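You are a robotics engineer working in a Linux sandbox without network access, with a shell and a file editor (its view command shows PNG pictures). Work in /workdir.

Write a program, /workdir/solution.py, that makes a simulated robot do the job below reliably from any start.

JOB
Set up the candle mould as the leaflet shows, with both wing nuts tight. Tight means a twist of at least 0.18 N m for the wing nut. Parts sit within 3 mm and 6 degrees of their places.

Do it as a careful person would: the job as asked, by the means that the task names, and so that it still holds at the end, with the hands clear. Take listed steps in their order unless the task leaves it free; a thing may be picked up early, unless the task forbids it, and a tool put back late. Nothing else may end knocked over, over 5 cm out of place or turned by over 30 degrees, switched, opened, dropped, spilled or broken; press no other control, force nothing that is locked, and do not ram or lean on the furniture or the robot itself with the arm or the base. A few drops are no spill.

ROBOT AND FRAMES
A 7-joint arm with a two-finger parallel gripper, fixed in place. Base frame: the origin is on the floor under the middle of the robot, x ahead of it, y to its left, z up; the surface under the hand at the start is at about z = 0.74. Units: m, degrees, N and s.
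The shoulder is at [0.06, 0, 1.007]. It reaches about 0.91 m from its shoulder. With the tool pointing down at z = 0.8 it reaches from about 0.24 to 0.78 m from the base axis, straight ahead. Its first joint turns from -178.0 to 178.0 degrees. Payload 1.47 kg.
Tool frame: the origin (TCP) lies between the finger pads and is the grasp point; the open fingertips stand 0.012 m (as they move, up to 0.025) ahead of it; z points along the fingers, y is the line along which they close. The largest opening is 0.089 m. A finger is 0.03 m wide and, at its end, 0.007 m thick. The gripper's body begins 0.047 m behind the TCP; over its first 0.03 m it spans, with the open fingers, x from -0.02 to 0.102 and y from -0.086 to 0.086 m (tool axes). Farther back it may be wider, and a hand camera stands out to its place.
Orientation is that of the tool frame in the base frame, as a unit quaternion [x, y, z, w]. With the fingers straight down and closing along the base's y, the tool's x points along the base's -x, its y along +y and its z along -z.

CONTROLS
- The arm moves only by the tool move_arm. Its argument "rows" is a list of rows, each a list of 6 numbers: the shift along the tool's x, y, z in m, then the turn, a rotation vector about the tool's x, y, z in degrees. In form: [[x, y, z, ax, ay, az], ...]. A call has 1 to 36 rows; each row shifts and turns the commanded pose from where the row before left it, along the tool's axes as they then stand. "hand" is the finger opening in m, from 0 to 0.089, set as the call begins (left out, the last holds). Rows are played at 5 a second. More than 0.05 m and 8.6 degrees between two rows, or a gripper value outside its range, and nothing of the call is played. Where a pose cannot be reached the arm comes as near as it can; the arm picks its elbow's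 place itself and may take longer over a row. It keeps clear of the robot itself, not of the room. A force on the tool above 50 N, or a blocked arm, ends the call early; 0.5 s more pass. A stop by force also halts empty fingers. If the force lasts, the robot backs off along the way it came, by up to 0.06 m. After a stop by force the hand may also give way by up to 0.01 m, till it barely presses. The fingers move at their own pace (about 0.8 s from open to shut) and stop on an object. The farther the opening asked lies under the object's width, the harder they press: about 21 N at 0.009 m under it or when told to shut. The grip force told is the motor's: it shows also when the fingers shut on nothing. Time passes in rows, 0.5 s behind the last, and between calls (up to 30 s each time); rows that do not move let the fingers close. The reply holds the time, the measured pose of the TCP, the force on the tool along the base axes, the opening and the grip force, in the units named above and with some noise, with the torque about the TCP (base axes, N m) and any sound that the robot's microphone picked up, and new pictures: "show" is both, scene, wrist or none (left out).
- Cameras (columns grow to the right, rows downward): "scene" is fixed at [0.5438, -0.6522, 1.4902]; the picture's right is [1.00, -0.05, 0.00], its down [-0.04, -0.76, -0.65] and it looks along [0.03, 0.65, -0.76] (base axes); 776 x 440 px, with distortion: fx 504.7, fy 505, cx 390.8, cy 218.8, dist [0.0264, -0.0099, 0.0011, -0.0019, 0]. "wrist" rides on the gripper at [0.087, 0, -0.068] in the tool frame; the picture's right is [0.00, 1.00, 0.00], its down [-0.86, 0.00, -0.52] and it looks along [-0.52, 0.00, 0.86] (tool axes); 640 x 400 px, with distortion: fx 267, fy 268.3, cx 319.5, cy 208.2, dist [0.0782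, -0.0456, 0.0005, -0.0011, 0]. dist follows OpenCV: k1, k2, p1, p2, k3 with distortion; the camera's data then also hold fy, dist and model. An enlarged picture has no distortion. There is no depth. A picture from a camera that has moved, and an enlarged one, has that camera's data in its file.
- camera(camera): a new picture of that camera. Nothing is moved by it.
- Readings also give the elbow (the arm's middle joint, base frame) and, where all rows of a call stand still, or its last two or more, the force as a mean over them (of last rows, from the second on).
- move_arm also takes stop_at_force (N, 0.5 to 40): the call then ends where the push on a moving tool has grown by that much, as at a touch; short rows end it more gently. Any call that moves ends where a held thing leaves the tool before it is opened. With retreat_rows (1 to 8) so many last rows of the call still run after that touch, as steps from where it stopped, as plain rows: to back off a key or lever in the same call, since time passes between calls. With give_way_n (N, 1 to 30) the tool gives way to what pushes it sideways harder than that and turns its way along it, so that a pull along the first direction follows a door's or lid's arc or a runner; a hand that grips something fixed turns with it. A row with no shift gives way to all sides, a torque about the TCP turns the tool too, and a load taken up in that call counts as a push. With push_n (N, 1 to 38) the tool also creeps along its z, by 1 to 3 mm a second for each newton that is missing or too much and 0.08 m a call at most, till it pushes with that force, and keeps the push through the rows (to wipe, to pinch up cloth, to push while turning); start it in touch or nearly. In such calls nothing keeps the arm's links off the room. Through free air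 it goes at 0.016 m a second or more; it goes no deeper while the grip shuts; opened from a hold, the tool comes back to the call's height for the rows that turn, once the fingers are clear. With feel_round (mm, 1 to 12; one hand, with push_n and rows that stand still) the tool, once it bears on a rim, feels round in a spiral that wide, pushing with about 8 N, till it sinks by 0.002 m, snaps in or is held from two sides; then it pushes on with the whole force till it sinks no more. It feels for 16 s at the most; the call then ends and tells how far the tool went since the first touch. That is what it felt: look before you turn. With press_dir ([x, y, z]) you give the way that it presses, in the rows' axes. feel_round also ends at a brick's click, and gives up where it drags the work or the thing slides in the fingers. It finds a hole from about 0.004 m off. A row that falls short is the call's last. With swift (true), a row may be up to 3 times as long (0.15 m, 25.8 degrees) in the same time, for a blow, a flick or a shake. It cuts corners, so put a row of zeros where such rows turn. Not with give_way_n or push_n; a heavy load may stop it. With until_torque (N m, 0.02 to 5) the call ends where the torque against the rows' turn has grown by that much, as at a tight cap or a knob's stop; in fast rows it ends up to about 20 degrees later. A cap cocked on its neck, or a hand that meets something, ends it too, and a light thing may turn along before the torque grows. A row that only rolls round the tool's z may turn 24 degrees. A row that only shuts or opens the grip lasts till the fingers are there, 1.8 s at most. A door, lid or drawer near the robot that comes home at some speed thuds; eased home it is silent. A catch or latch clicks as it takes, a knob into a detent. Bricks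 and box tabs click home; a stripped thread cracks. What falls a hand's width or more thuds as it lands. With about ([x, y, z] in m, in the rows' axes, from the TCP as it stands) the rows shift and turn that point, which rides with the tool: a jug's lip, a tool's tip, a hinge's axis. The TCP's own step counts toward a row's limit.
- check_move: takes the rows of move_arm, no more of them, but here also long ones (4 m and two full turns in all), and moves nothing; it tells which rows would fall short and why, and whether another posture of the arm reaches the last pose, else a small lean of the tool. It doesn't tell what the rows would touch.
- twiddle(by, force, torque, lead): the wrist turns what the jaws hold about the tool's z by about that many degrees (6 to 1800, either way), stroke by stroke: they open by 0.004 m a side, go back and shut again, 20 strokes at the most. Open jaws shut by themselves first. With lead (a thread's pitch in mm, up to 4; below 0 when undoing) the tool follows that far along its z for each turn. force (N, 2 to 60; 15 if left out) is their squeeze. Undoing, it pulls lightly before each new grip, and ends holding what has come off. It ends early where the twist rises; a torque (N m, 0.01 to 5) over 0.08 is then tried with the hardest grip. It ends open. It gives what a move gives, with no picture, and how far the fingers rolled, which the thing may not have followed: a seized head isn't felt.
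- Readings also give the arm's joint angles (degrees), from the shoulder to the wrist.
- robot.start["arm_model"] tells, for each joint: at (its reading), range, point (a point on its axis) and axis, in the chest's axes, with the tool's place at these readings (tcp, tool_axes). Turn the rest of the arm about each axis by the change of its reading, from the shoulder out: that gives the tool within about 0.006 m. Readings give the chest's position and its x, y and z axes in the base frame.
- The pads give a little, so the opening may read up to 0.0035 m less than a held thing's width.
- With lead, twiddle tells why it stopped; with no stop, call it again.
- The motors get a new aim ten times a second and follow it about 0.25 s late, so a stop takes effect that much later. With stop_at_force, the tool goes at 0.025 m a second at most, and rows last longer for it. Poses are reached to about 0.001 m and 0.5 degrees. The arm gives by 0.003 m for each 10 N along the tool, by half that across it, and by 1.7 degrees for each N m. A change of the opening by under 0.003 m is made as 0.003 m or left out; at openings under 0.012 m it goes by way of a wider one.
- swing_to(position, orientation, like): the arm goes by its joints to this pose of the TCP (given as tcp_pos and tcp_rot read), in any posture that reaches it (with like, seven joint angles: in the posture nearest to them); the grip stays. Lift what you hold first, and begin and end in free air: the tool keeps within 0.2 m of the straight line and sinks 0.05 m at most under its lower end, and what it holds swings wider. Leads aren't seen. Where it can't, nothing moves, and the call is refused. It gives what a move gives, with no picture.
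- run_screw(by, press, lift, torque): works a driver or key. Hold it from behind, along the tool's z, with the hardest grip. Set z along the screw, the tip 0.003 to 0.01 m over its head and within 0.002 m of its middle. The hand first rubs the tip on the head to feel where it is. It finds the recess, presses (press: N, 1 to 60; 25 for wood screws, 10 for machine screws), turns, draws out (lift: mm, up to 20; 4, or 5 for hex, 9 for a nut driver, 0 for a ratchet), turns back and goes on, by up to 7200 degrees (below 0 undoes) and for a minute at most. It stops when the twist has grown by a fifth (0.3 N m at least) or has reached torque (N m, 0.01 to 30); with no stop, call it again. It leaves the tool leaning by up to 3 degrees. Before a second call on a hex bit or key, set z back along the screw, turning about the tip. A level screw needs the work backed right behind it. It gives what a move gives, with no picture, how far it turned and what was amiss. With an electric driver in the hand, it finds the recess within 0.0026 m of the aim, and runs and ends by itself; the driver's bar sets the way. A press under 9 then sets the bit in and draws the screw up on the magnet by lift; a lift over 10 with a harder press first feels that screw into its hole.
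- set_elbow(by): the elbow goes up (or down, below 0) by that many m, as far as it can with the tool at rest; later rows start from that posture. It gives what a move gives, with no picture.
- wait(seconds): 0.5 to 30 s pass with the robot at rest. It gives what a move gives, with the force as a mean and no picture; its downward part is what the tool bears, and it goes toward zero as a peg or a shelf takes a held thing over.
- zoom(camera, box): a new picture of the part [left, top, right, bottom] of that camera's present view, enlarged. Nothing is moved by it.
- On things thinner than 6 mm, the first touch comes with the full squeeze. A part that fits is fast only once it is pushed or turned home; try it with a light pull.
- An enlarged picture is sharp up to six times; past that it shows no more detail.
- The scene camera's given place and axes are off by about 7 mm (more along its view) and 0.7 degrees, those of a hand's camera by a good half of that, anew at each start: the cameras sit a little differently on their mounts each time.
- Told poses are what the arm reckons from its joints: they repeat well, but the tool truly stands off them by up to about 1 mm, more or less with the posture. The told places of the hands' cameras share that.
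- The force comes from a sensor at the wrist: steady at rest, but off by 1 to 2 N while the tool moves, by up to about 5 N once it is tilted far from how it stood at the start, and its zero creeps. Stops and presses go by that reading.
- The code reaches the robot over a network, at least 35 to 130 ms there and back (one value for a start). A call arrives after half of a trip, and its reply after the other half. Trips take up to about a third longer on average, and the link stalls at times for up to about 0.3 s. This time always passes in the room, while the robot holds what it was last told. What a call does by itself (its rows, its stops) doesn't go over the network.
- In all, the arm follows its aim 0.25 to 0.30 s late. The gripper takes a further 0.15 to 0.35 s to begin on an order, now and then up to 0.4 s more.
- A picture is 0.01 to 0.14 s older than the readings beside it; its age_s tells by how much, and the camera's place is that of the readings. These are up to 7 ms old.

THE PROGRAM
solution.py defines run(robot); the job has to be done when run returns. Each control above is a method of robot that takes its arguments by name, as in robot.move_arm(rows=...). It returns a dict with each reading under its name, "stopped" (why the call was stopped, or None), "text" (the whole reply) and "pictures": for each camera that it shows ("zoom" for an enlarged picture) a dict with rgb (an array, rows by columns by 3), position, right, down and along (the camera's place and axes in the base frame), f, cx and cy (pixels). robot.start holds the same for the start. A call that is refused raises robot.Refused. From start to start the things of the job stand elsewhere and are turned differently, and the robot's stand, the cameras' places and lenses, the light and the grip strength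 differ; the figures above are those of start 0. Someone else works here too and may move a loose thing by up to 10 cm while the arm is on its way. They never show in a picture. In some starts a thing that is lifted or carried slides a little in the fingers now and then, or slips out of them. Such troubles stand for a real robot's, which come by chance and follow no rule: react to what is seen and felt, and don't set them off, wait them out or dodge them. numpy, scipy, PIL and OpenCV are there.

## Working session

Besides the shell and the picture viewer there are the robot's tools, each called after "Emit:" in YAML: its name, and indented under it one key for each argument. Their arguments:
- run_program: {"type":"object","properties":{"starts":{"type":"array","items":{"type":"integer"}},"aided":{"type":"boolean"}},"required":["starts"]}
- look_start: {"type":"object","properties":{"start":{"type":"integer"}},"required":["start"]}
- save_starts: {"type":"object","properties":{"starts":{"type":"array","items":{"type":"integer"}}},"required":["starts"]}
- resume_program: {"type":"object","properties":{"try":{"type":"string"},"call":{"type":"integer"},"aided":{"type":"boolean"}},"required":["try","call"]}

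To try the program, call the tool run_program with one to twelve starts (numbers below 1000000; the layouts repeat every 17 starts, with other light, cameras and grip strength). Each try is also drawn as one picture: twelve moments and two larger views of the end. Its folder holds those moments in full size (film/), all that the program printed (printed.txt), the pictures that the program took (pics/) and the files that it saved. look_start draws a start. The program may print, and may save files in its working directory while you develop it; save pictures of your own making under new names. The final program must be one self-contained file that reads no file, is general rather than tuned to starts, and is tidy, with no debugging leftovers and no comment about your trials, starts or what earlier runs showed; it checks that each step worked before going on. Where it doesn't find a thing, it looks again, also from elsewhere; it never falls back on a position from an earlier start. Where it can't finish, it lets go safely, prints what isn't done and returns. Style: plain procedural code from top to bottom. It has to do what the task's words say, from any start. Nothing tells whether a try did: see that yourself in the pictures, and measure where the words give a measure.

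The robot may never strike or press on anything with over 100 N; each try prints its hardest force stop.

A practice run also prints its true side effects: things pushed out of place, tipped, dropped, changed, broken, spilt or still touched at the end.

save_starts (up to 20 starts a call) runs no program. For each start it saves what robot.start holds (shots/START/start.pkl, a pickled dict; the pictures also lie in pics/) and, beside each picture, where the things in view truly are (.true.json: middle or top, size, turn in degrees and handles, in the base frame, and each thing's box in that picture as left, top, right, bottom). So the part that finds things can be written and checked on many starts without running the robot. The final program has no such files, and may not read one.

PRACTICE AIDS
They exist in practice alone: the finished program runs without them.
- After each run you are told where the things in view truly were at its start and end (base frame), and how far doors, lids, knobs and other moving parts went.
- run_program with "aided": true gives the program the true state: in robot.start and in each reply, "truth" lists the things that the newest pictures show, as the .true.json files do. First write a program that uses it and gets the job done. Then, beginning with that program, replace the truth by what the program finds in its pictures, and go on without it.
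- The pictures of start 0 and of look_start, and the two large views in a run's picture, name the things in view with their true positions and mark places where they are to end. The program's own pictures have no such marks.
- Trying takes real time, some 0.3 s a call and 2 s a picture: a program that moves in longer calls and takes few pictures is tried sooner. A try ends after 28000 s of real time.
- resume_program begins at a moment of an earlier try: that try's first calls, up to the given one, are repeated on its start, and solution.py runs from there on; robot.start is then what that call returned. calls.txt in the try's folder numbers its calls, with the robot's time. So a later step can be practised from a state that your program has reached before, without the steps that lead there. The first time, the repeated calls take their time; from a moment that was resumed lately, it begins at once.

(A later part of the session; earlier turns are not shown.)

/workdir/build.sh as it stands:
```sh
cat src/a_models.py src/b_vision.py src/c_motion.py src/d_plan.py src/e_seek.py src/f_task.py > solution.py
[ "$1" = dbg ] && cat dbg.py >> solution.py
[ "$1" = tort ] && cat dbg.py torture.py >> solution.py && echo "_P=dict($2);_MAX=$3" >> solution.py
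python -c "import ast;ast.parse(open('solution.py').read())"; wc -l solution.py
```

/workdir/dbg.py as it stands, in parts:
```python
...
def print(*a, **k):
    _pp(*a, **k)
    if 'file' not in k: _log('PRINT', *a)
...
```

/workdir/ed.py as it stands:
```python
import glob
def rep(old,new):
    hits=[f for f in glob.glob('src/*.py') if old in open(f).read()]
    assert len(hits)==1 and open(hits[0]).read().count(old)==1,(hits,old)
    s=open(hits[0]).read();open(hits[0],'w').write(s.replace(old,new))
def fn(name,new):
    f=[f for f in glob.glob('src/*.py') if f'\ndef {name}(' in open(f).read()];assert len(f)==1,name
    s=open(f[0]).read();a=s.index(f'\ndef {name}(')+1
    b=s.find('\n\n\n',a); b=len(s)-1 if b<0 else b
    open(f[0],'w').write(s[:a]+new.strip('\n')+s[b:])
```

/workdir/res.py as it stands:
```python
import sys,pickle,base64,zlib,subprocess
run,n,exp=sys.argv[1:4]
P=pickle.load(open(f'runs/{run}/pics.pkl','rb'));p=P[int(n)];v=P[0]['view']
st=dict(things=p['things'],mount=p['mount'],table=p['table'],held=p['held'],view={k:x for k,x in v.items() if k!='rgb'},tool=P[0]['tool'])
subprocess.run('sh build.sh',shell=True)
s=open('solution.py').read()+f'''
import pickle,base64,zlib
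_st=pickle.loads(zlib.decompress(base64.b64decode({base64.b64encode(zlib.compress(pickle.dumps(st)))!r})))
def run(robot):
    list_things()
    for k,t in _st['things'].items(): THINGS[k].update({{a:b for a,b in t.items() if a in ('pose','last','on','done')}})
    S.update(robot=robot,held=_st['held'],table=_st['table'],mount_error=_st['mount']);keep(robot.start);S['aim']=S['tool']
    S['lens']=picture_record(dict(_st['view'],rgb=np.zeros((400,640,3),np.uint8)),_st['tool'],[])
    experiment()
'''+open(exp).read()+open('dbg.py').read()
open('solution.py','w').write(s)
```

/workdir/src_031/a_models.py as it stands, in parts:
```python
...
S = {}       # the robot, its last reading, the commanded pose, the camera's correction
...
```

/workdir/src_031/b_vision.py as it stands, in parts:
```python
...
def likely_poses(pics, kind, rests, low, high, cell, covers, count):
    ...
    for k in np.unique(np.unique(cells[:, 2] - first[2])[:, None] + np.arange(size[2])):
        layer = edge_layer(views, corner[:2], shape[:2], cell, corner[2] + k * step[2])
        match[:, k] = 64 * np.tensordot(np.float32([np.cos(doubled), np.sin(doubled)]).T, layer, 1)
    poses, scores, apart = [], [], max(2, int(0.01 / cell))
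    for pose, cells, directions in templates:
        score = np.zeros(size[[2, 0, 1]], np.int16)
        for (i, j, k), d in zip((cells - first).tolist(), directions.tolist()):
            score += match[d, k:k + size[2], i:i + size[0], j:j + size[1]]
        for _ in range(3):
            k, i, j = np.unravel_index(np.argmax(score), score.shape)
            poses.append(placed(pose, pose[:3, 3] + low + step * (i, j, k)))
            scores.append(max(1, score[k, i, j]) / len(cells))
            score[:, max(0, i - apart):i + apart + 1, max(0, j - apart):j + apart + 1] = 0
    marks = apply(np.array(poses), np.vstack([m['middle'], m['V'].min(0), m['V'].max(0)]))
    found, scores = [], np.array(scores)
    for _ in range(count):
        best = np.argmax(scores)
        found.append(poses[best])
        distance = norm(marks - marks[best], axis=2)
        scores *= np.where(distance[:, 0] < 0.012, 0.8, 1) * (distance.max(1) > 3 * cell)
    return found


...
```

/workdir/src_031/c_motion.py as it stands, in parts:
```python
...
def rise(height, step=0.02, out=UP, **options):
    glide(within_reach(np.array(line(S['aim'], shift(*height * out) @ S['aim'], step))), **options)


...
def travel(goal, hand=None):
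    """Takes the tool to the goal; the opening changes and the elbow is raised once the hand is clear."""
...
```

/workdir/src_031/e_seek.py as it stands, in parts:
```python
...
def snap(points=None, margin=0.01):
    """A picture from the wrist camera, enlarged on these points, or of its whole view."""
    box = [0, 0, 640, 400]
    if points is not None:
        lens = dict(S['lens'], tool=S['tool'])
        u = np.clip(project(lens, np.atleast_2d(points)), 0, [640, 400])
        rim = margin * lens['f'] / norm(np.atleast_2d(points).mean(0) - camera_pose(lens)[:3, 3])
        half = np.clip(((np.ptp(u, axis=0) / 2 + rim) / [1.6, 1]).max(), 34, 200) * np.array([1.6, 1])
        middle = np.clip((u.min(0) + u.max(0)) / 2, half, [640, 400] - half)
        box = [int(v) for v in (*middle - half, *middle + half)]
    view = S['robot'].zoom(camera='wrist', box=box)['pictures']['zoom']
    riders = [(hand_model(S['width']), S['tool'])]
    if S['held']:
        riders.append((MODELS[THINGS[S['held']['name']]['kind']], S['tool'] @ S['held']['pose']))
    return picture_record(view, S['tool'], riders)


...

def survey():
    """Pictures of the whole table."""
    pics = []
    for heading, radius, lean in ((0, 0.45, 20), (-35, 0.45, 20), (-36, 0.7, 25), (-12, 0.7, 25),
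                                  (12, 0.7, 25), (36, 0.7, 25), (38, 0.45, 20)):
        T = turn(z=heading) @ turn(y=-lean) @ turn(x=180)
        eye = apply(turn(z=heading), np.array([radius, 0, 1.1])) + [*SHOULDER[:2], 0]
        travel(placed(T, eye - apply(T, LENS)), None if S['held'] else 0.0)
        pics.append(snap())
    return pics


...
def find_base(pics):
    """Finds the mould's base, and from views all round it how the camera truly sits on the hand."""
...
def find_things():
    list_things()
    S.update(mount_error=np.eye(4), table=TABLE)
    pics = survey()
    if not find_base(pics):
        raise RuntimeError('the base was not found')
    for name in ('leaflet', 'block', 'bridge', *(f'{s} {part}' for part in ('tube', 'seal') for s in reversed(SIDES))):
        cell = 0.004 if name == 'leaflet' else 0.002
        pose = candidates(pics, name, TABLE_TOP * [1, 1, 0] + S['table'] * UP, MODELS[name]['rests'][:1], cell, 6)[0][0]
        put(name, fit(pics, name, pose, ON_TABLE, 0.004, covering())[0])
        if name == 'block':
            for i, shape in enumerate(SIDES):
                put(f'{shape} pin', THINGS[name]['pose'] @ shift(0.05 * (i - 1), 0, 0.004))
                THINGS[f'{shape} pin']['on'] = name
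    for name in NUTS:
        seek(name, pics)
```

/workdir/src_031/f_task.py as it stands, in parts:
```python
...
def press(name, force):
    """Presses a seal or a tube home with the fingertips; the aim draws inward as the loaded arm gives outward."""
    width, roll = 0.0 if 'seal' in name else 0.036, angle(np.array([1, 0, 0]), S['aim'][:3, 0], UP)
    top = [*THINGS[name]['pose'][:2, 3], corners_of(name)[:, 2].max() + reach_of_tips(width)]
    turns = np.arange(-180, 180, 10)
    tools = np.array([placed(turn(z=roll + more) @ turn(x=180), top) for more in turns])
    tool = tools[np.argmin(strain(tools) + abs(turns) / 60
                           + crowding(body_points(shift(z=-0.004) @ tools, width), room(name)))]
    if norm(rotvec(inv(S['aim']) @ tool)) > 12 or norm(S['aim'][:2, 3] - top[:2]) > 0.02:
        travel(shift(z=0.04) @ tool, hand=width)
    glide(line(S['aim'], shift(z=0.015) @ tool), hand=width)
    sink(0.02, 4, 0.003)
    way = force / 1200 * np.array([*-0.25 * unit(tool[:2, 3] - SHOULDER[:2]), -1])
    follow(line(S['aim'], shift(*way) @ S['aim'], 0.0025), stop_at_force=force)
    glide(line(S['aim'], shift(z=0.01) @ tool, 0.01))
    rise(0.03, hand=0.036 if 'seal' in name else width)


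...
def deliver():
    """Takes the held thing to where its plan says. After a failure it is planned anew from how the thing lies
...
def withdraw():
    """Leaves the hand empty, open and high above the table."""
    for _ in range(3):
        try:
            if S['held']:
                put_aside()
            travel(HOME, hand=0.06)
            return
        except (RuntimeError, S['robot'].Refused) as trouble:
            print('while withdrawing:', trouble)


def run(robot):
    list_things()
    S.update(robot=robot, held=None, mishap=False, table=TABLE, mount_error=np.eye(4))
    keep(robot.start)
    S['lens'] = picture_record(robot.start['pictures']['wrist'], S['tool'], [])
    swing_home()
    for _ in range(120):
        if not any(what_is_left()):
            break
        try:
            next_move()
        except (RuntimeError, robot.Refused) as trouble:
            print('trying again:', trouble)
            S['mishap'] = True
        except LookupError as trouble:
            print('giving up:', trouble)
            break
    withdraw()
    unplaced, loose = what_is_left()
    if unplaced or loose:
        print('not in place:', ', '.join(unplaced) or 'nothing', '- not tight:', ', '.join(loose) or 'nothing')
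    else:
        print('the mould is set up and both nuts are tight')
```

Emit:
run_program:
  starts: [162,163,164,165,166,167,168,169]

```text
start 162: the program ran to its end; ended at 1049 s after 521 calls; force stops 0; side effects: none; picture: runs/031_start162/film.png
truly, at the start (base frame, m): round seal middle [0.606, -0.362, 0.752], turned -160.0 degrees; round mould tube middle [0.86, 0.285, 0.78], turned -125.0 degrees; wick pin middle [0.64, 0.304, 0.797], turned 65.0 degrees; square seal middle [0.48, -0.039, 0.752], turned 75.0 degrees; square mould tube middle [0.632, 0.437, 0.78], turned 44.0 degrees; wick pin middle [0.618, 0.259, 0.797], turned 65.0 degrees; six-sided seal middle [0.731, -0.142, 0.752], turned -126.0 degrees; six-sided mould tube middle [0.417, 0.115, 0.78], turned 143.0 degrees; wick pin middle [0.597, 0.213, 0.797], turned 65.0 degrees; wick bridge middle [0.715, 0.177, 0.747], turned 84.0 degrees; wing nut middle [0.497, -0.197, 0.748], turned -102.0 degrees; wing nut middle [0.569, -0.18, 0.748], turned 101.0 degrees; pin block middle [0.618, 0.259, 0.748], turned -115.0 degrees; mould base middle [0.605, 0.0, 0.81], turned -90.0 degrees
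truly, at the end (base frame, m): round seal middle [0.605, 0.068, 0.767], turned -55.0 degrees; round mould tube middle [0.605, 0.069, 0.811], turned 177.0 degrees; wick pin middle [0.606, -0.068, 0.821], turned -27.0 degrees; square seal middle [0.605, 0.0, 0.767], turned -180.0 degrees; square mould tube middle [0.606, 0.0, 0.811], turned -90.0 degrees; wick pin middle [0.605, 0.0, 0.821], turned 30.0 degrees; six-sided seal middle [0.606, -0.068, 0.767], turned 90.0 degrees; six-sided mould tube middle [0.606, -0.068, 0.811], turned 30.0 degrees; wick pin middle [0.605, 0.069, 0.821], turned 109.0 degrees; wick bridge middle [0.605, 0.001, 0.858], turned -90.0 degrees; wing nut middle [0.605, -0.119, 0.875], turned 60.0 degrees; wing nut middle [0.605, 0.119, 0.875], turned -14.0 degrees; mould base middle [0.605, 0.0, 0.81], turned -90.0 degrees; pin block middle [0.618, 0.259, 0.748], turned -115.0 degrees
trying again: the bridge does not sit right
the mould is set up and both nuts are tight
calls 521 pics 118 cpu 142 time 1049.4 [] [2, 2]

start 163: the program ran to its end; ended at 957 s after 477 calls; force stops 0; side effects: none; picture: runs/031_start163/film.png
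truly, at the start (base frame, m): round seal middle [0.609, -0.274, 0.752], turned -108.0 degrees; round mould tube middle [0.691, 0.397, 0.78], turned 61.0 degrees; wick pin middle [0.546, 0.373, 0.797], turned 114.0 degrees; square seal middle [0.489, -0.196, 0.752], turned -123.0 degrees; square mould tube middle [0.448, 0.114, 0.78], turned -16.0 degrees; wick pin middle [0.566, 0.328, 0.797], turned 114.0 degrees; six-sided seal middle [0.717, -0.191, 0.752], turned -37.0 degrees; six-sided mould tube middle [0.873, 0.355, 0.78], turned 171.0 degrees; wick pin middle [0.586, 0.282, 0.797], turned 114.0 degrees; wick bridge middle [0.736, 0.006, 0.747], turned 78.0 degrees; wing nut middle [0.509, -0.117, 0.748], turned -35.0 degrees; wing nut middle [0.478, 0.047, 0.748], turned 111.0 degrees; mould base middle [0.605, 0.05, 0.81], turned -90.0 degrees; pin block middle [0.566, 0.328, 0.748], turned -66.0 degrees
truly, at the end (base frame, m): round seal middle [0.605, 0.119, 0.767], turned -161.0 degrees; round mould tube middle [0.606, 0.119, 0.811], turned 112.0 degrees; wick pin middle [0.605, -0.017, 0.821], turned 90.0 degrees; square seal middle [0.605, 0.051, 0.767], turned -90.0 degrees; square mould tube middle [0.605, 0.051, 0.811], turned 90.0 degrees; wick pin middle [0.605, 0.05, 0.821], turned 30.0 degrees; six-sided seal middle [0.605, -0.017, 0.767], turned -30.0 degrees; six-sided mould tube middle [0.605, -0.017, 0.811], turned 150.0 degrees; wick pin middle [0.605, 0.119, 0.821], turned 150.0 degrees; wick bridge middle [0.605, 0.05, 0.858], turned 90.0 degrees; wing nut middle [0.605, 0.169, 0.875], turned 174.0 degrees; wing nut middle [0.604, -0.069, 0.875], turned 99.0 degrees; mould base middle [0.605, 0.05, 0.81], turned -90.0 degrees
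the mould is set up and both nuts are tight
calls 477 pics 108 cpu 138 time 956.7 [] [2, 2]

start 164: the program ran to its end; ended at 1156 s after 547 calls; force stops 0; side effects: none; picture: runs/031_start164/film.png
truly, at the start (base frame, m): round seal middle [0.608, -0.394, 0.752], turned -19.0 degrees; round mould tube middle [0.738, 0.255, 0.78], turned -22.0 degrees; wick pin middle [0.55, 0.287, 0.797], turned 123.0 degrees; square seal middle [0.707, -0.144, 0.752], turned 41.0 degrees; square mould tube middle [0.681, 0.349, 0.78], turned -16.0 degrees; wick pin middle [0.577, 0.245, 0.797], turned 123.0 degrees; six-sided seal middle [0.402, -0.264, 0.752], turned -93.0 degrees; six-sided mould tube middle [0.851, 0.287, 0.78], turned 123.0 degrees; wick pin middle [0.605, 0.203, 0.797], turned 123.0 degrees; wick bridge middle [0.727, 0.041, 0.747], turned -80.0 degrees; wing nut middle [0.488, -0.115, 0.748], turned -26.0 degrees; wing nut middle [0.596, -0.203, 0.748], turned -84.0 degrees; mould base middle [0.605, 0.0, 0.81], turned -90.0 degrees; pin block middle [0.577, 0.245, 0.748], turned -57.0 degrees
truly, at the end (base frame, m): round seal middle [0.606, 0.068, 0.767], turned -139.0 degrees; round mould tube middle [0.606, 0.068, 0.811], turned 31.0 degrees; wick pin middle [0.606, -0.068, 0.821], turned 30.0 degrees; square seal middle [0.605, 0.0, 0.767], turned -90.0 degrees; square mould tube middle [0.606, 0.0, 0.811], turned 0.0 degrees; wick pin middle [0.606, 0.0, 0.821], turned 150.0 degrees; six-sided seal middle [0.605, -0.068, 0.767], turned -30.0 degrees; six-sided mould tube middle [0.605, -0.069, 0.811], turned 150.0 degrees; wick pin middle [0.606, 0.068, 0.821], turned -150.0 degrees; wick bridge middle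 [0.605, 0.0, 0.858], turned -90.0 degrees; wing nut middle [0.605, 0.119, 0.875], turned -125.0 degrees; wing nut middle [0.605, -0.119, 0.875], turned 173.0 degrees; mould base middle [0.605, 0.0, 0.81], turned -90.0 degrees; pin block middle [0.577, 0.245, 0.748], turned -57.0 degrees; leaflet middle [0.89, -0.009, 0.873], turned -94.0 degrees
trying again: the round seal slipped out of the fingers
trying again: the six-sided seal slipped out of the fingers
trying again: the round seal slipped out of the fingers
the mould is set up and both nuts are tight
calls 547 pics 134 cpu 149 time 1155.5 [] [2, 2]

start 165: the program ran to its end; ended at 889 s after 442 calls; force stops 0; side effects: none; picture: runs/031_start165/film.png
truly, at the start (base frame, m): round seal middle [0.584, -0.136, 0.752], turned -123.0 degrees; round mould tube middle [0.789, 0.08, 0.78], turned 107.0 degrees; wick pin middle [0.638, 0.525, 0.797], turned 85.0 degrees; square seal middle [0.661, -0.01, 0.752], turned -12.0 degrees; square mould tube middle [0.534, 0.427, 0.78], turned 0.0 degrees; wick pin middle [0.634, 0.476, 0.797], turned 85.0 degrees; six-sided seal middle [0.735, -0.127, 0.752], turned -58.0 degrees; six-sided mould tube middle [0.461, 0.218, 0.78], turned -121.0 degrees; wick pin middle [0.63, 0.426, 0.797], turned 85.0 degrees; wick bridge middle [0.696, 0.233, 0.747], turned -80.0 degrees; wing nut middle [0.417, 0.146, 0.748], turned -154.0 degrees; wing nut middle [0.426, -0.002, 0.748], turned -42.0 degrees
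truly, at the end (base frame, m): round seal middle [0.605, 0.268, 0.767], turned -68.0 degrees; round mould tube middle [0.606, 0.268, 0.811], turned -160.0 degrees; wick pin middle [0.605, 0.133, 0.821], turned -31.0 degrees; square mould tube middle [0.605, 0.2, 0.811], turned 90.0 degrees; wick pin middle [0.605, 0.201, 0.821], turned 44.0 degrees; six-sided seal middle [0.605, 0.132, 0.767], turned 150.0 degrees; six-sided mould tube middle [0.605, 0.133, 0.811], turned -30.0 degrees; wick pin middle [0.605, 0.269, 0.821], turned 84.0 degrees; wick bridge middle [0.604, 0.2, 0.858], turned 90.0 degrees; wing nut middle [0.605, 0.081, 0.875], turned 118.0 degrees; wing nut middle [0.605, 0.319, 0.875], turned -166.0 degrees; mould base middle [0.605, 0.2, 0.81], turned -90.0 degrees
the mould is set up and both nuts are tight
calls 442 pics 99 cpu 100 time 888.8 [] [2, 2]

start 166: the program ran to its end; ended at 856 s after 440 calls; force stops 0; side effects: none; picture: runs/031_start166/film.png
truly, at the start (base frame, m): round seal middle [0.624, -0.34, 0.752], turned -105.0 degrees; round mould tube middle [0.764, 0.312, 0.78], turned -8.0 degrees; wick pin middle [0.561, 0.423, 0.797], turned 82.0 degrees; square seal middle [0.509, 0.135, 0.752], turned -47.0 degrees; square mould tube middle [0.819, 0.418, 0.78], turned 26.0 degrees; wick pin middle [0.554, 0.373, 0.797], turned 82.0 degrees; six-sided seal middle [0.481, 0.056, 0.752], turned -7.0 degrees; six-sided mould tube middle [0.744, 0.133, 0.78], turned 8.0 degrees; wick pin middle [0.547, 0.324, 0.797], turned 82.0 degrees; wick bridge middle [0.753, -0.109, 0.747], turned 58.0 degrees; wing nut middle [0.476, -0.091, 0.748], turned 137.0 degrees; wing nut middle [0.599, -0.166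, 0.748], turned 40.0 degrees; mould base middle [0.605, 0.1, 0.81], turned -90.0 degrees; pin block middle [0.554, 0.373, 0.748], turned -98.0 degrees
truly, at the end (base frame, m): round seal middle [0.605, 0.168, 0.767], turned -19.0 degrees; round mould tube middle [0.605, 0.169, 0.811], turned 42.0 degrees; wick pin middle [0.605, 0.032, 0.821], turned 90.0 degrees; square seal middle [0.605, 0.1, 0.767], turned -90.0 degrees; square mould tube middle [0.605, 0.1, 0.811], turned 90.0 degrees; wick pin middle [0.605, 0.1, 0.821], turned 45.0 degrees; six-sided seal middle [0.605, 0.032, 0.767], turned 30.0 degrees; six-sided mould tube middle [0.605, 0.032, 0.811], turned -90.0 degrees; wick pin middle [0.605, 0.168, 0.821], turned 105.0 degrees; wick bridge middle [0.604, 0.1, 0.858], turned 90.0 degrees; wing nut middle [0.605, 0.219, 0.875], turned 179.0 degrees; wing nut middle [0.605, -0.019, 0.875], turned 124.0 degrees; mould base middle [0.605, 0.1, 0.81], turned -90.0 degrees
the mould is set up and both nuts are tight
calls 440 pics 98 cpu 93 time 855.8 [] [2, 2]

start 167: the program ran to its end; ended at 956 s after 472 calls; force stops 0; side effects: none; picture: runs/031_start167/film.png
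truly, at the start (base frame, m): round seal middle [0.58, -0.3, 0.752], turned -164.0 degrees; round mould tube middle [0.655, 0.342, 0.78], turned 164.0 degrees; wick pin middle [0.497, 0.195, 0.797], turned 61.0 degrees; square seal middle [0.489, 0.01, 0.752], turned -18.0 degrees; square mould tube middle [0.572, 0.183, 0.78], turned -168.0 degrees; wick pin middle [0.473, 0.152, 0.797], turned 61.0 degrees; six-sided seal middle [0.661, -0.261, 0.752], turned 36.0 degrees; six-sided mould tube middle [0.662, 0.189, 0.78], turned -120.0 degrees; wick pin middle [0.449, 0.108, 0.797], turned 61.0 degrees; wick bridge middle [0.716, -0.048, 0.747], turned -98.0 degrees; wing nut middle [0.367, -0.275, 0.748], turned -18.0 degrees; wing nut middle [0.491, -0.46, 0.748], turned -151.0 degrees; pin block middle [0.473, 0.152, 0.748], turned -119.0 degrees; mould base middle [0.605, -0.05, 0.81], turned -90.0 degrees
truly, at the end (base frame, m): round seal middle [0.605, 0.018, 0.767], turned 125.0 degrees; round mould tube middle [0.606, 0.018, 0.811], turned -147.0 degrees; wick pin middle [0.605, -0.118, 0.821], turned -45.0 degrees; square seal middle [0.605, -0.05, 0.767], turned 90.0 degrees; square mould tube middle [0.605, -0.05, 0.811], turned 90.0 degrees; wick pin middle [0.605, -0.05, 0.821], turned 30.0 degrees; six-sided seal middle [0.605, -0.118, 0.767], turned -150.0 degrees; six-sided mould tube middle [0.605, -0.118, 0.811], turned 150.0 degrees; wick pin middle [0.605, 0.018, 0.821], turned 110.0 degrees; wick bridge middle [0.605, -0.051, 0.858], turned 90.0 degrees; wing nut middle [0.605, 0.069, 0.875], turned -125.0 degrees; wing nut middle [0.605, -0.169, 0.875], turned 155.0 degrees; mould base middle [0.605, -0.05, 0.81], turned -90.0 degrees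; pin block middle [0.473, 0.151, 0.748], turned -119.0 degrees
the mould is set up and both nuts are tight
calls 472 pics 107 cpu 144 time 955.6 [] [2, 2]

start 168: the program ran to its end; ended at 936 s after 484 calls; force stops 0; side effects: none; picture: runs/031_start168/film.png
truly, at the start (base frame, m): round seal middle [0.642, -0.326, 0.752], turned -39.0 degrees; round mould tube middle [0.502, 0.32, 0.78], turned 92.0 degrees; wick pin middle [0.582, 0.335, 0.797], turned 112.0 degrees; square seal middle [0.461, 0.001, 0.752], turned 13.0 degrees; square mould tube middle [0.438, 0.208, 0.78], turned 29.0 degrees; wick pin middle [0.601, 0.288, 0.797], turned 112.0 degrees; six-sided seal middle [0.504, -0.145, 0.752], turned -169.0 degrees; six-sided mould tube middle [0.723, 0.186, 0.78], turned 93.0 degrees; wick pin middle [0.62, 0.242, 0.797], turned 112.0 degrees; wick bridge middle [0.728, -0.011, 0.747], turned -89.0 degrees; wing nut middle [0.799, -0.071, 0.748], turned -49.0 degrees; wing nut middle [0.605, -0.247, 0.748], turned 45.0 degrees; pin block middle [0.601, 0.288, 0.748], turned -68.0 degrees; mould base middle [0.605, 0.05, 0.81], turned -90.0 degrees
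truly, at the end (base frame, m): round seal middle [0.606, 0.118, 0.767], turned 65.0 degrees; round mould tube middle [0.606, 0.118, 0.811], turned -141.0 degrees; wick pin middle [0.606, -0.018, 0.821], turned 101.0 degrees; square seal middle [0.606, 0.05, 0.767], turned 0.0 degrees; square mould tube middle [0.605, 0.05, 0.811], turned 90.0 degrees; wick pin middle [0.606, 0.05, 0.821], turned 136.0 degrees; six-sided seal middle [0.606, -0.018, 0.767], turned -90.0 degrees; six-sided mould tube middle [0.606, -0.018, 0.811], turned -30.0 degrees; wick pin middle [0.606, 0.118, 0.821], turned 95.0 degrees; wick bridge middle [0.606, 0.049, 0.858], turned 90.0 degrees; wing nut middle [0.605, -0.069, 0.875], turned 156.0 degrees; wing nut middle [0.605, 0.169, 0.875], turned -146.0 degrees; mould base middle [0.605, 0.05, 0.81], turned -90.0 degrees; pin block middle [0.601, 0.288, 0.748], turned -68.0 degrees
trying again: the six-sided pin slipped out of the fingers
trying again: the round tube slipped out of the fingers
the mould is set up and both nuts are tight
calls 484 pics 115 cpu 110 time 936.0 [] [2, 2]

start 169: the program ran to its end; ended at 1222 s after 595 calls; force stops 0; side effects: none; picture: runs/031_start169/film.png
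truly, at the start (base frame, m): round seal middle [0.764, -0.012, 0.752], turned 136.0 degrees; round mould tube middle [0.782, 0.378, 0.78], turned 99.0 degrees; wick pin middle [0.612, 0.349, 0.797], turned 73.0 degrees; square seal middle [0.636, -0.338, 0.752], turned -86.0 degrees; square mould tube middle [0.572, 0.475, 0.78], turned 104.0 degrees; wick pin middle [0.598, 0.301, 0.797], turned 73.0 degrees; six-sided seal middle [0.661, -0.148, 0.752], turned -79.0 degrees; six-sided mould tube middle [0.759, 0.2, 0.78], turned -38.0 degrees; wick pin middle [0.583, 0.253, 0.797], turned 73.0 degrees; wick bridge middle [0.481, 0.103, 0.747], turned 100.0 degrees; wing nut middle [0.549, -0.122, 0.748], turned -151.0 degrees; wing nut middle [0.711, -0.226, 0.748], turned -110.0 degrees; pin block middle [0.598, 0.301, 0.748], turned -107.0 degrees; mould base middle [0.605, 0.05, 0.81], turned -90.0 degrees
truly, at the end (base frame, m): round seal middle [0.604, 0.118, 0.767], turned -102.0 degrees; round mould tube middle [0.605, 0.119, 0.811], turned -146.0 degrees; wick pin middle [0.605, -0.018, 0.821], turned -18.0 degrees; square seal middle [0.605, 0.05, 0.767], turned -90.0 degrees; square mould tube middle [0.605, 0.05, 0.811], turned 180.0 degrees; wick pin middle [0.605, 0.049, 0.821], turned 30.0 degrees; six-sided seal middle [0.605, -0.018, 0.767], turned 30.0 degrees; six-sided mould tube middle [0.605, -0.018, 0.811], turned -150.0 degrees; wick pin middle [0.605, 0.118, 0.821], turned 130.0 degrees; wick bridge middle [0.604, 0.049, 0.858], turned 90.0 degrees; wing nut middle [0.604, 0.169, 0.875], turned 14.0 degrees; wing nut middle [0.604, -0.069, 0.875], turned 106.0 degrees; mould base middle [0.604, 0.05, 0.81], turned -90.0 degrees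; pin block middle [0.598, 0.301, 0.748], turned -107.0 degrees
trying again: the round seal slipped out of the fingers
trying again: the first nut slipped out of the fingers
the mould is set up and both nuts are tight
calls 595 pics 141 cpu 196 time 1221.9 [] [2, 2]
```

```bash
cd /workdir && cat tq.sh; cat > fin.py <<'E'
import re,sys,glob
for d in sorted(sum((glob.glob(f'runs/{a}*') for a in sys.argv[1:]),[])):
    L=open(d+'/log.txt').read().split('\n');t={};cur=None;big=[]
    for l in L:
        m=re.search(r'> tighten (\w+)',l)
        if m: cur=m.group(1)
        m=re.search(r'< tighten = ([-\d.]+)',l)
        if m: t.setdefault(cur,[]).append(round(float(m.group(1)),2))
        m=re.search(r'< travel.*err\[(.*?)\] F\[(.*?)\]',l)
        if m and (max(abs(float(x)) for x in m.group(2).split(','))>4.5): big.append(l.split()[0])
    snd=[l.split()[0]+':'+re.sub(r'.*\[','',l)[:40] for l in L if 'sound' in l or 'heard' in l]
    print(d[5:],t,'force on travel at',big,snd[:4])
E
python3 fin.py 031; grep -B22 "bridge does not sit" runs/031_start162/log.txt | cut -c1-200
```

```text
grep " tq \|< see_nut\|tighten\|!!\|run_down" $1 | tr -d '[],' | awk '{ if ($3=="tq") {printf "%d:%s/%.1f ", $NF,$6,$10*1000} else if ($3=="!!") {printf "!! "} else {print ""; print $1,$3,$4,$5,$6,$7,$8,$9,$10} }' | sed 's/:0\./:./g' | grep -v '^$' | cut -c1-1200
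031_start162 {'second': [0.0, 0.0, 0.0, 0.21, 0.4, 0.7], 'first': [0.0, 0.5, 0.1, 0.59]} force on travel at [] []
031_start163 {'first': [0.0, 0.0, 0.0, 0.28, 0.58], 'second': [0.0, 0.0, 0.71, 0.72]} force on travel at [] []
031_start164 {'first': [0.0, 0.42, 0.59], 'second': [0.0, 0.51, 0.59]} force on travel at [] ["110:'heard: thud', 'stopped in row 20: the h"]
031_start165 {'first': [0.0, 0.0, 0.45, 0.74], 'second': [0.0, 0.0, 0.59, 0.59]} force on travel at [] []
031_start166 {'first': [0.0, 0.0, 0.0, 0.55, 0.56], 'second': [0.0, 0.57, 0.76]} force on travel at [] []
031_start167 {'second': [0.0, 0.19, 0.04, 0.45, 0.5], 'first': [0.0, 0.0, 0.43, 0.46]} force on travel at [] []
031_start168 {'second': [0.0, 0.0, 0.0, 0.37, 0.66], 'first': [0.0, 0.0, 0.69, 0.8]} force on travel at [] ["194:'heard: thud', 'stopped in row 10: the h"]
031_start169 {'first': [0.0, 0.0, 0.73, 0.71], 'second': [0.0, 0.33, 0.2, 0.69]} force on travel at [] ["394:'heard: thud', 'stopped in row 15: the h"]
 227  416.7  > pick bridge {'width': 0.02, 'cost': 0.051, 'total': 4.846}final>seat
 229  424.4    < travel T[715.6 177.8 818.3] tilt180.0 yaw84.1 = None z817.9 err[-0.1  0.3 -0.3] F[-0.3, -0.3, 0.0] w0.0365 g0.1 J[-9, 60, 45, 62, -40, 71, -51]
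 230  424.4    refresh bridge pic73 share 0.91 d[-0.8 -0.5 -0. ] r[ 0. -0.  0.] T[714.8 177.3 740.3] tilt0.1 yaw84.1
 230  424.4    refresh bridge pic73 share 0.91 d[-0. -0. -0.] r[ 0. -0. -0.] T[714.7 177.3 740.3] tilt0.1 yaw84.1
 232  427.7    < sink 0.0300 6 0.0050 [   0.    0. 1000.] = False z767.6 err[ 0.5  0.3 -0.7] F[-0.6, -0.7, 0.0] w0.036 g0.0 J[-8, 64, 43, 64, -41, 66, -50]
 233  429.4    < set_hand 0.0080 = None z768.0 err[ 0.4  0.4 -0.3] F[-0.2, -0.5, 0.2] w0.02 g28.0 J[-8, 64, 43, 64, -41, 66, -50]
 234  431.4  < pick = True 
 234  431.4  > insert bridge T[  0.   0. 111.] tilt0.0 yaw0.0
 236  432.7    elbow {'by': 0.039594985524121766} [4.9, 53.1, 17.3, 65.4, -15.5, 63.4, -61.7] [0.3221, 0.0381, 1.143]
 237  440.1    < travel T[605.5  -0.5 938.5] tilt179.8 yaw-89.9 = None z938.2 err[ 0.4  0.5 -0.2] F[-0.3, -0.1, -0.4] w0.02 g28.0 J[10, 15, -11, 102, 3, 62, 87]
 238  440.1    < measure_load pic74 = True pic74 share 0.86 d[ 0.   0.1 -0.1] r[ 0.1 -0.  -0. ] T[606.5   0.9 909.7] tilt0.3 yaw-89.9 held [-0.8 -0.5 28.5] vs plan [-0.8 -0.5  0.5] [-0.1 -0.2  0. ]
 238  440.1    refresh base pic74 share 0.70 d[ 0.5 -0.   0.1] r[ 0. -0. -0.] T[606.3   0.  739.8] tilt0.1 yaw-90.0
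 240  443.4    < measure_load pic75 = True pic75 share 0.90 d[-0.  0. -0.] r[0. 0. 0.] T[606.3   0.4 890.7] tilt0.3 yaw-89.8 held [-0.7 -0.2 28.2] vs plan [-0.7 -0.2  0.2] [-0.  -0.1  0.2]
 240  443.4    refresh base pic75 share 0.79 d[-0.   0.   0.2] r[ 0.  -0.  -0.1] T[606.3   0.1 740. ] tilt0.1 yaw-90.1
 242  451.9    < sink 0.0330 4 0.0015 = True z881.1 err[0.5 0.5 0. ] F[-0.7, 0.5, 0.7] w0.02 g28.1 J[9, 19, -10, 106, 4, 53, 86]
 243  453.4    < sink 0.0072 8 0.0020 = True z881.1 err[0.5 0.4 0. ] F[-0.6, 0.4, 0.2] w0.02 g27.8 J[9, 19, -10, 106, 4, 53, 86]
 244  453.4    < measure_load pic76 = True pic76 share 0.82 d[ 0.   0.1 -0. ] r[0.4 0.  0. ] T[606.7  -0.1 853.3] tilt1.0 yaw-89.9 held [-0.2 -0.3 27.8] vs plan [-0.2 -0.3 -0.2] [-0.   0.8  0.1]
 245  456.9    < set_hand 0.0360 = None z881.1 err[0.6 0.4 0. ] F[-0.7, 0.3, 0.2] w0.0355 g0.0 J[9, 19, -10, 106, 4, 53, 86]
 247  458.3  refresh base pic77 share 0.77 d[0.  0.  0.1] r[-0. -0. -0.] T[606.3   0.1 740.1] tilt0.1 yaw-90.1
 247  458.3  refresh bridge pic77 share 0.86 d[ 0.5 -0.1  0.5] r[-1.2  0.6  0.1] T[606.6   0.  853.4] tilt1.2 yaw-90.0
 247  458.3  refresh bridge pic77 share 0.86 d[ 0. -0.  0.] r[-0.  0. -0.] T[606.6   0.  853.4] tilt1.3 yaw-90.0
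 247  458.3  < look_over bridge = True [0.0006 0.0023 1.3255]
 247  458.3  PRINT trying again: the bridge does not sit right
```

```bash
cd /workdir && grep "look_over\|> press" runs/031_start162/log.txt | cut -c1-120; awk '$1>=248 && $1<=275' runs/031_start162/log.txt | grep -v travel | cut -c1-170; grep -h "look_over bridge" runs/03*/log.txt runs/029*/log.txt runs/028*/log.txt | awk '{print $(NF-1)}' | tr '\n' ' '
```

```text
  50  106.1  < look_over round seal = True [0.0008 0.0044 0.6984]
  50  106.1  > press round seal 22
  56  114.6  < look_over round seal = True [0.0007 0.0007 0.0476]
  73  141.3  < look_over square seal = True [0.0013 0.0041 0.8945]
  73  141.3  > press square seal 22
  81  152.6  < look_over square seal = True [0.0006 0.0010 0.5594]
  98  185.8  < look_over six-sided seal = True [0.0012 0.0046 0.3999]
  98  185.8  > press six-sided seal 22
 104  194.8  < look_over six-sided seal = True [0.0004 0.0006 0.1497]
 123  227.6  < look_over square pin = True [0.0002 -0.0002 0.7793]
 140  253.8  < look_over round pin = True [0.0003 0.0002 0.2921]
 158  284.8  < look_over six-sided pin = True [0.0004 0.0001 0.4980]
 177  319.2  < look_over six-sided tube = True [0.0003 -0.0002 0.4154]
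 195  356.1  < look_over square tube = True [0.0002 -0.0007 0.4764]
 227  416.7  < look_over round tube = True [0.0000 -0.0001 0.1314]
 247  458.3  < look_over bridge = True [0.0006 0.0023 1.3255]
 267  505.2  < look_over bridge = True [0.0006 0.0002 0.4375]
 285  535.7  < look_over second nut = True [0.0005 -0.0006 0.5053]
 329  658.2  < look_over first nut = True [0.0002 0.0008 1.4246]
 251  473.1  refresh base pic79 share 0.79 d[-0.6  0.9 -0. ] r[0.  0.  0.1] T[605.7   1.  740.1] tilt0.1 yaw-90.0
 251  473.1  > pick bridge {'width': 0.02, 'cost': 1.572, 'total': 6.349}final>seat
 253  480.4    refresh bridge pic80 share 0.85 d[-0.5  1.2 -0. ] r[0.  0.  0.1] T[606.1   1.2 853.4] tilt1.3 yaw-89.9
 253  480.4    refresh bridge pic80 share 0.85 d[-0.   0.1 -0. ] r[0. 0. 0.] T[606.1   1.3 853.4] tilt1.2 yaw-89.9
 255  483.6    < sink 0.0300 6 0.0050 [   0.    0. 1000.] = False z881.3 err[-0.2  0.9 -0.1] F[-0.3, 0.2, 0.1] w0.0355 g0.0 J[-8, 20, 10, 105, -5, 55, -85]
 256  485.2    < set_hand 0.0080 = None z881.1 err[-0.2  0.9 -0.3] F[-0.6, 0.1, 0.1] w0.02 g27.7 J[-8, 20, 10, 105, -5, 55, -85]
 257  487.2  < pick = True 
 257  487.2  > insert bridge T[  0.   0. 111.] tilt0.0 yaw0.0
 259  488.3    < measure_load pic81 = True pic81 share 0.92 d[-0. -0. -0.] r[ 0. -0. -0.] T[605.2   1.4 910.2] tilt0.3 yaw-90.0 held [-1.2 -0.5 28.9] vs plan [-1.2 -0.5  
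 259  488.3    refresh base pic81 share 0.78 d[-0.1 -0.   0. ] r[-0.   0.   0.1] T[605.6   1.  740.1] tilt0.1 yaw-89.8
 261  491.5    < measure_load pic82 = True pic82 share 0.94 d[ 0. -0. -0.] r[-0. -0.  0.] T[605.5   1.1 891.2] tilt0.2 yaw-90.0 held [-1.3 -0.2 28.7] vs plan [-1.3 -0.2  
 261  491.5    refresh base pic82 share 0.80 d[ 0. -0.  0.] r[-0.  -0.   0.1] T[605.6   1.  740.1] tilt0.1 yaw-89.8
 263  500.4    < sink 0.0330 4 0.0015 = True z879.7 err[0.7 0.5 0. ] F[-0.2, 0.3, 0.6] w0.02 g27.6 J[-9, 19, 10, 106, -4, 53, -86]
 264  500.4    < measure_load pic83 = True pic83 share 0.82 d[-0.  0.  0.] r[-0. -0. -0.] T[605.8   1.5 851. ] tilt0.2 yaw-90.0 held [-1.3 -0.5 28.7] vs plan [-1.3 -0.5  
 265  503.8    < set_hand 0.0360 = None z879.7 err[0.7 0.4 0. ] F[-0.5, 0.2, 0.4] w0.0355 g0.2 J[-9, 19, 10, 106, -4, 53, -86]
 267  505.2  refresh base pic84 share 0.70 d[ 0. -0.  0.] r[-0.  -0.  -0.1] T[605.7   1.  740.1] tilt0.1 yaw-89.8
 267  505.2  refresh bridge pic84 share 0.87 d[0.4 0.3 0.1] r[ 0.1  0.4 -0.2] T[605.9   1.2 851.2] tilt0.4 yaw-90.0
 267  505.2  refresh bridge pic84 share 0.86 d[0.  0.2 0.1] r[ 0. -0.  0.] T[605.9   1.4 851.4] tilt0.4 yaw-90.0
 267  505.2  < look_over bridge = True [0.0006 0.0002 0.4375]
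 267  505.2  > pick second nut {'width': 0.04, 'cost': 2.741, 'total': 4.077}final>seat
 270  511.1    refresh second nut pic85 share 0.88 d[-0.  -0.2  0.1] r[-0.1 -0.7 -0.1] T[ 507.6 -198.9  748. ] tilt90.5 yaw-102.4
 270  511.1    refresh second nut pic85 share 0.88 d[ 0. -0.  0.] r[ 0. -0. -0.] T[ 507.7 -198.9  748.1] tilt90.5 yaw-102.4
 272  514.0    < sink 0.0260 6 0.0050 [   0.    0. 1000.] = False z771.6 err[ 0.9  0.  -0.4] F[-0.5, 0.1, 0.2] w0.0504 g0.1 J[-20, 18, -3, 134, 9, 18, -20]
 273  516.4    < sink 0.0100 2.5000 0.0010 [   0.    0. 1000.] = True z766.0 err[-0.1  0.   0. ] F[-0.6, -0.1, 0.8] w0.0504 g0.1 J[-20, 18, -3, 134, 9, 17, -20]
 274  518.0    < set_hand 0.0280 = None z767.3 err[0.5 0.3 1.3] F[-0.7, 1.3, 3.0] w0.04 g26.9 J[-20, 18, -3, 134, 9, 17, -20]
 275  520.0  < pick = True 
 275  520.0  > insert second nut T[119.   0. 131.] tilt0.0 yaw-105.0
0.0023 0.0002 0.0004 -0.0003 0.0001 0.0004 0.0008 0.0008 0.0002 0.0004 0.0001 -0.0001 0.0005 -0.0001 -0.0002 0.0003 -0.0004 0.0004 
```

```bash
cd /workdir && cat > e4.py <<'E'
from ed import *
rep('''def survey():
    """Pictures of the whole table."""
    pics = []
    for heading, radius, lean in ((0, 0.45, 20), (-35, 0.45, 20), (-36, 0.7, 25), (-12, 0.7, 25),
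                                  (12, 0.7, 25), (36, 0.7, 25), (38, 0.45, 20)):
''','''def survey():
    """Pictures of the whole table, from other places each time."""
    pics, aside = [], (0, 8, -8)[S['surveys'] % 3]
    S['surveys'] += 1
    for heading, radius, lean in np.array([(0, 0.45, 20), (-35, 0.45, 20), (-36, 0.7, 25), (-12, 0.7, 25),
                                           (12, 0.7, 25), (36, 0.7, 25), (38, 0.45, 20)]) + [aside, 0, 0]:
''')
rep('''    pics = survey()
    if not find_base(pics):
        raise RuntimeError('the base was not found')
''','''    for _ in range(3):
        pics = survey()
        if find_base(pics):
            break
    else:
        raise LookupError('the base was not found')
''')
rep('''    if S['held']:
        deliver()
''','''    if S['held'] and 'base' not in lost:
        deliver()
''')
rep("mishap=False, ","mishap=False, surveys=0, ")
rep("except (RuntimeError, robot.Refused) as trouble","except (RuntimeError, ValueError, robot.Refused) as trouble")
rep("except (RuntimeError, S['robot'].Refused) as trouble","except (RuntimeError, ValueError, S['robot'].Refused) as trouble")
rep("    rise(0.03, hand=0.036 if 'seal' in name else width)","    rise(0.03, hand=0.036)")
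E
python3 e4.py; sed -i "s/S.update(robot=robot,held=_st\['held'\],/S.update(robot=robot,mishap=False,surveys=0,held=_st['held'],/" res.py; cat torture.py; sh build.sh tort "seal=.25,pin=.3,tube=.35,bridge=.5,nut=.4" 4
```

```text
# ================= practice only: opens the hand on the way, to exercise the recovery
_gl = glide; _dropped = {}; _rng = [None]
def glide(path, **o):
    h = S['held']
    if _rng[0] is None: _rng[0] = np.random.default_rng(int(abs(S['lens']['f']) * 1e4) % 100000)
    if h and len(path) > 8 and not h.get('rolled'):
        h['rolled'] = True
        if _rng[0].random() < _P.get(h['name'].split()[-1], 0) and sum(_dropped.values()) < _MAX and _dropped.get(h['name'], 0) < 1 + (h['name'] in NUTS) and h['grip']['use'] != 'spare':
            _dropped[h['name']] = _dropped.get(h['name'], 0) + 1
            k = int(_rng[0].integers(len(path) // 2, len(path) - 3))
            follow(list(path[:k])); follow(list(path[k:k + 4]), hand=min(0.088, S['width'] + 0.012))
            _log('TORTURE', h['name'], k, len(path), _fmt(S['tool']))
            follow([S['aim']] * 2, hand=h['grip']['shut']); check_grip()
            path = path[k + 3:]
    return _gl(path, **o)
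def fasten(names):
    for n in names: THINGS[n]['tight'] = 2
1766 solution.py
```

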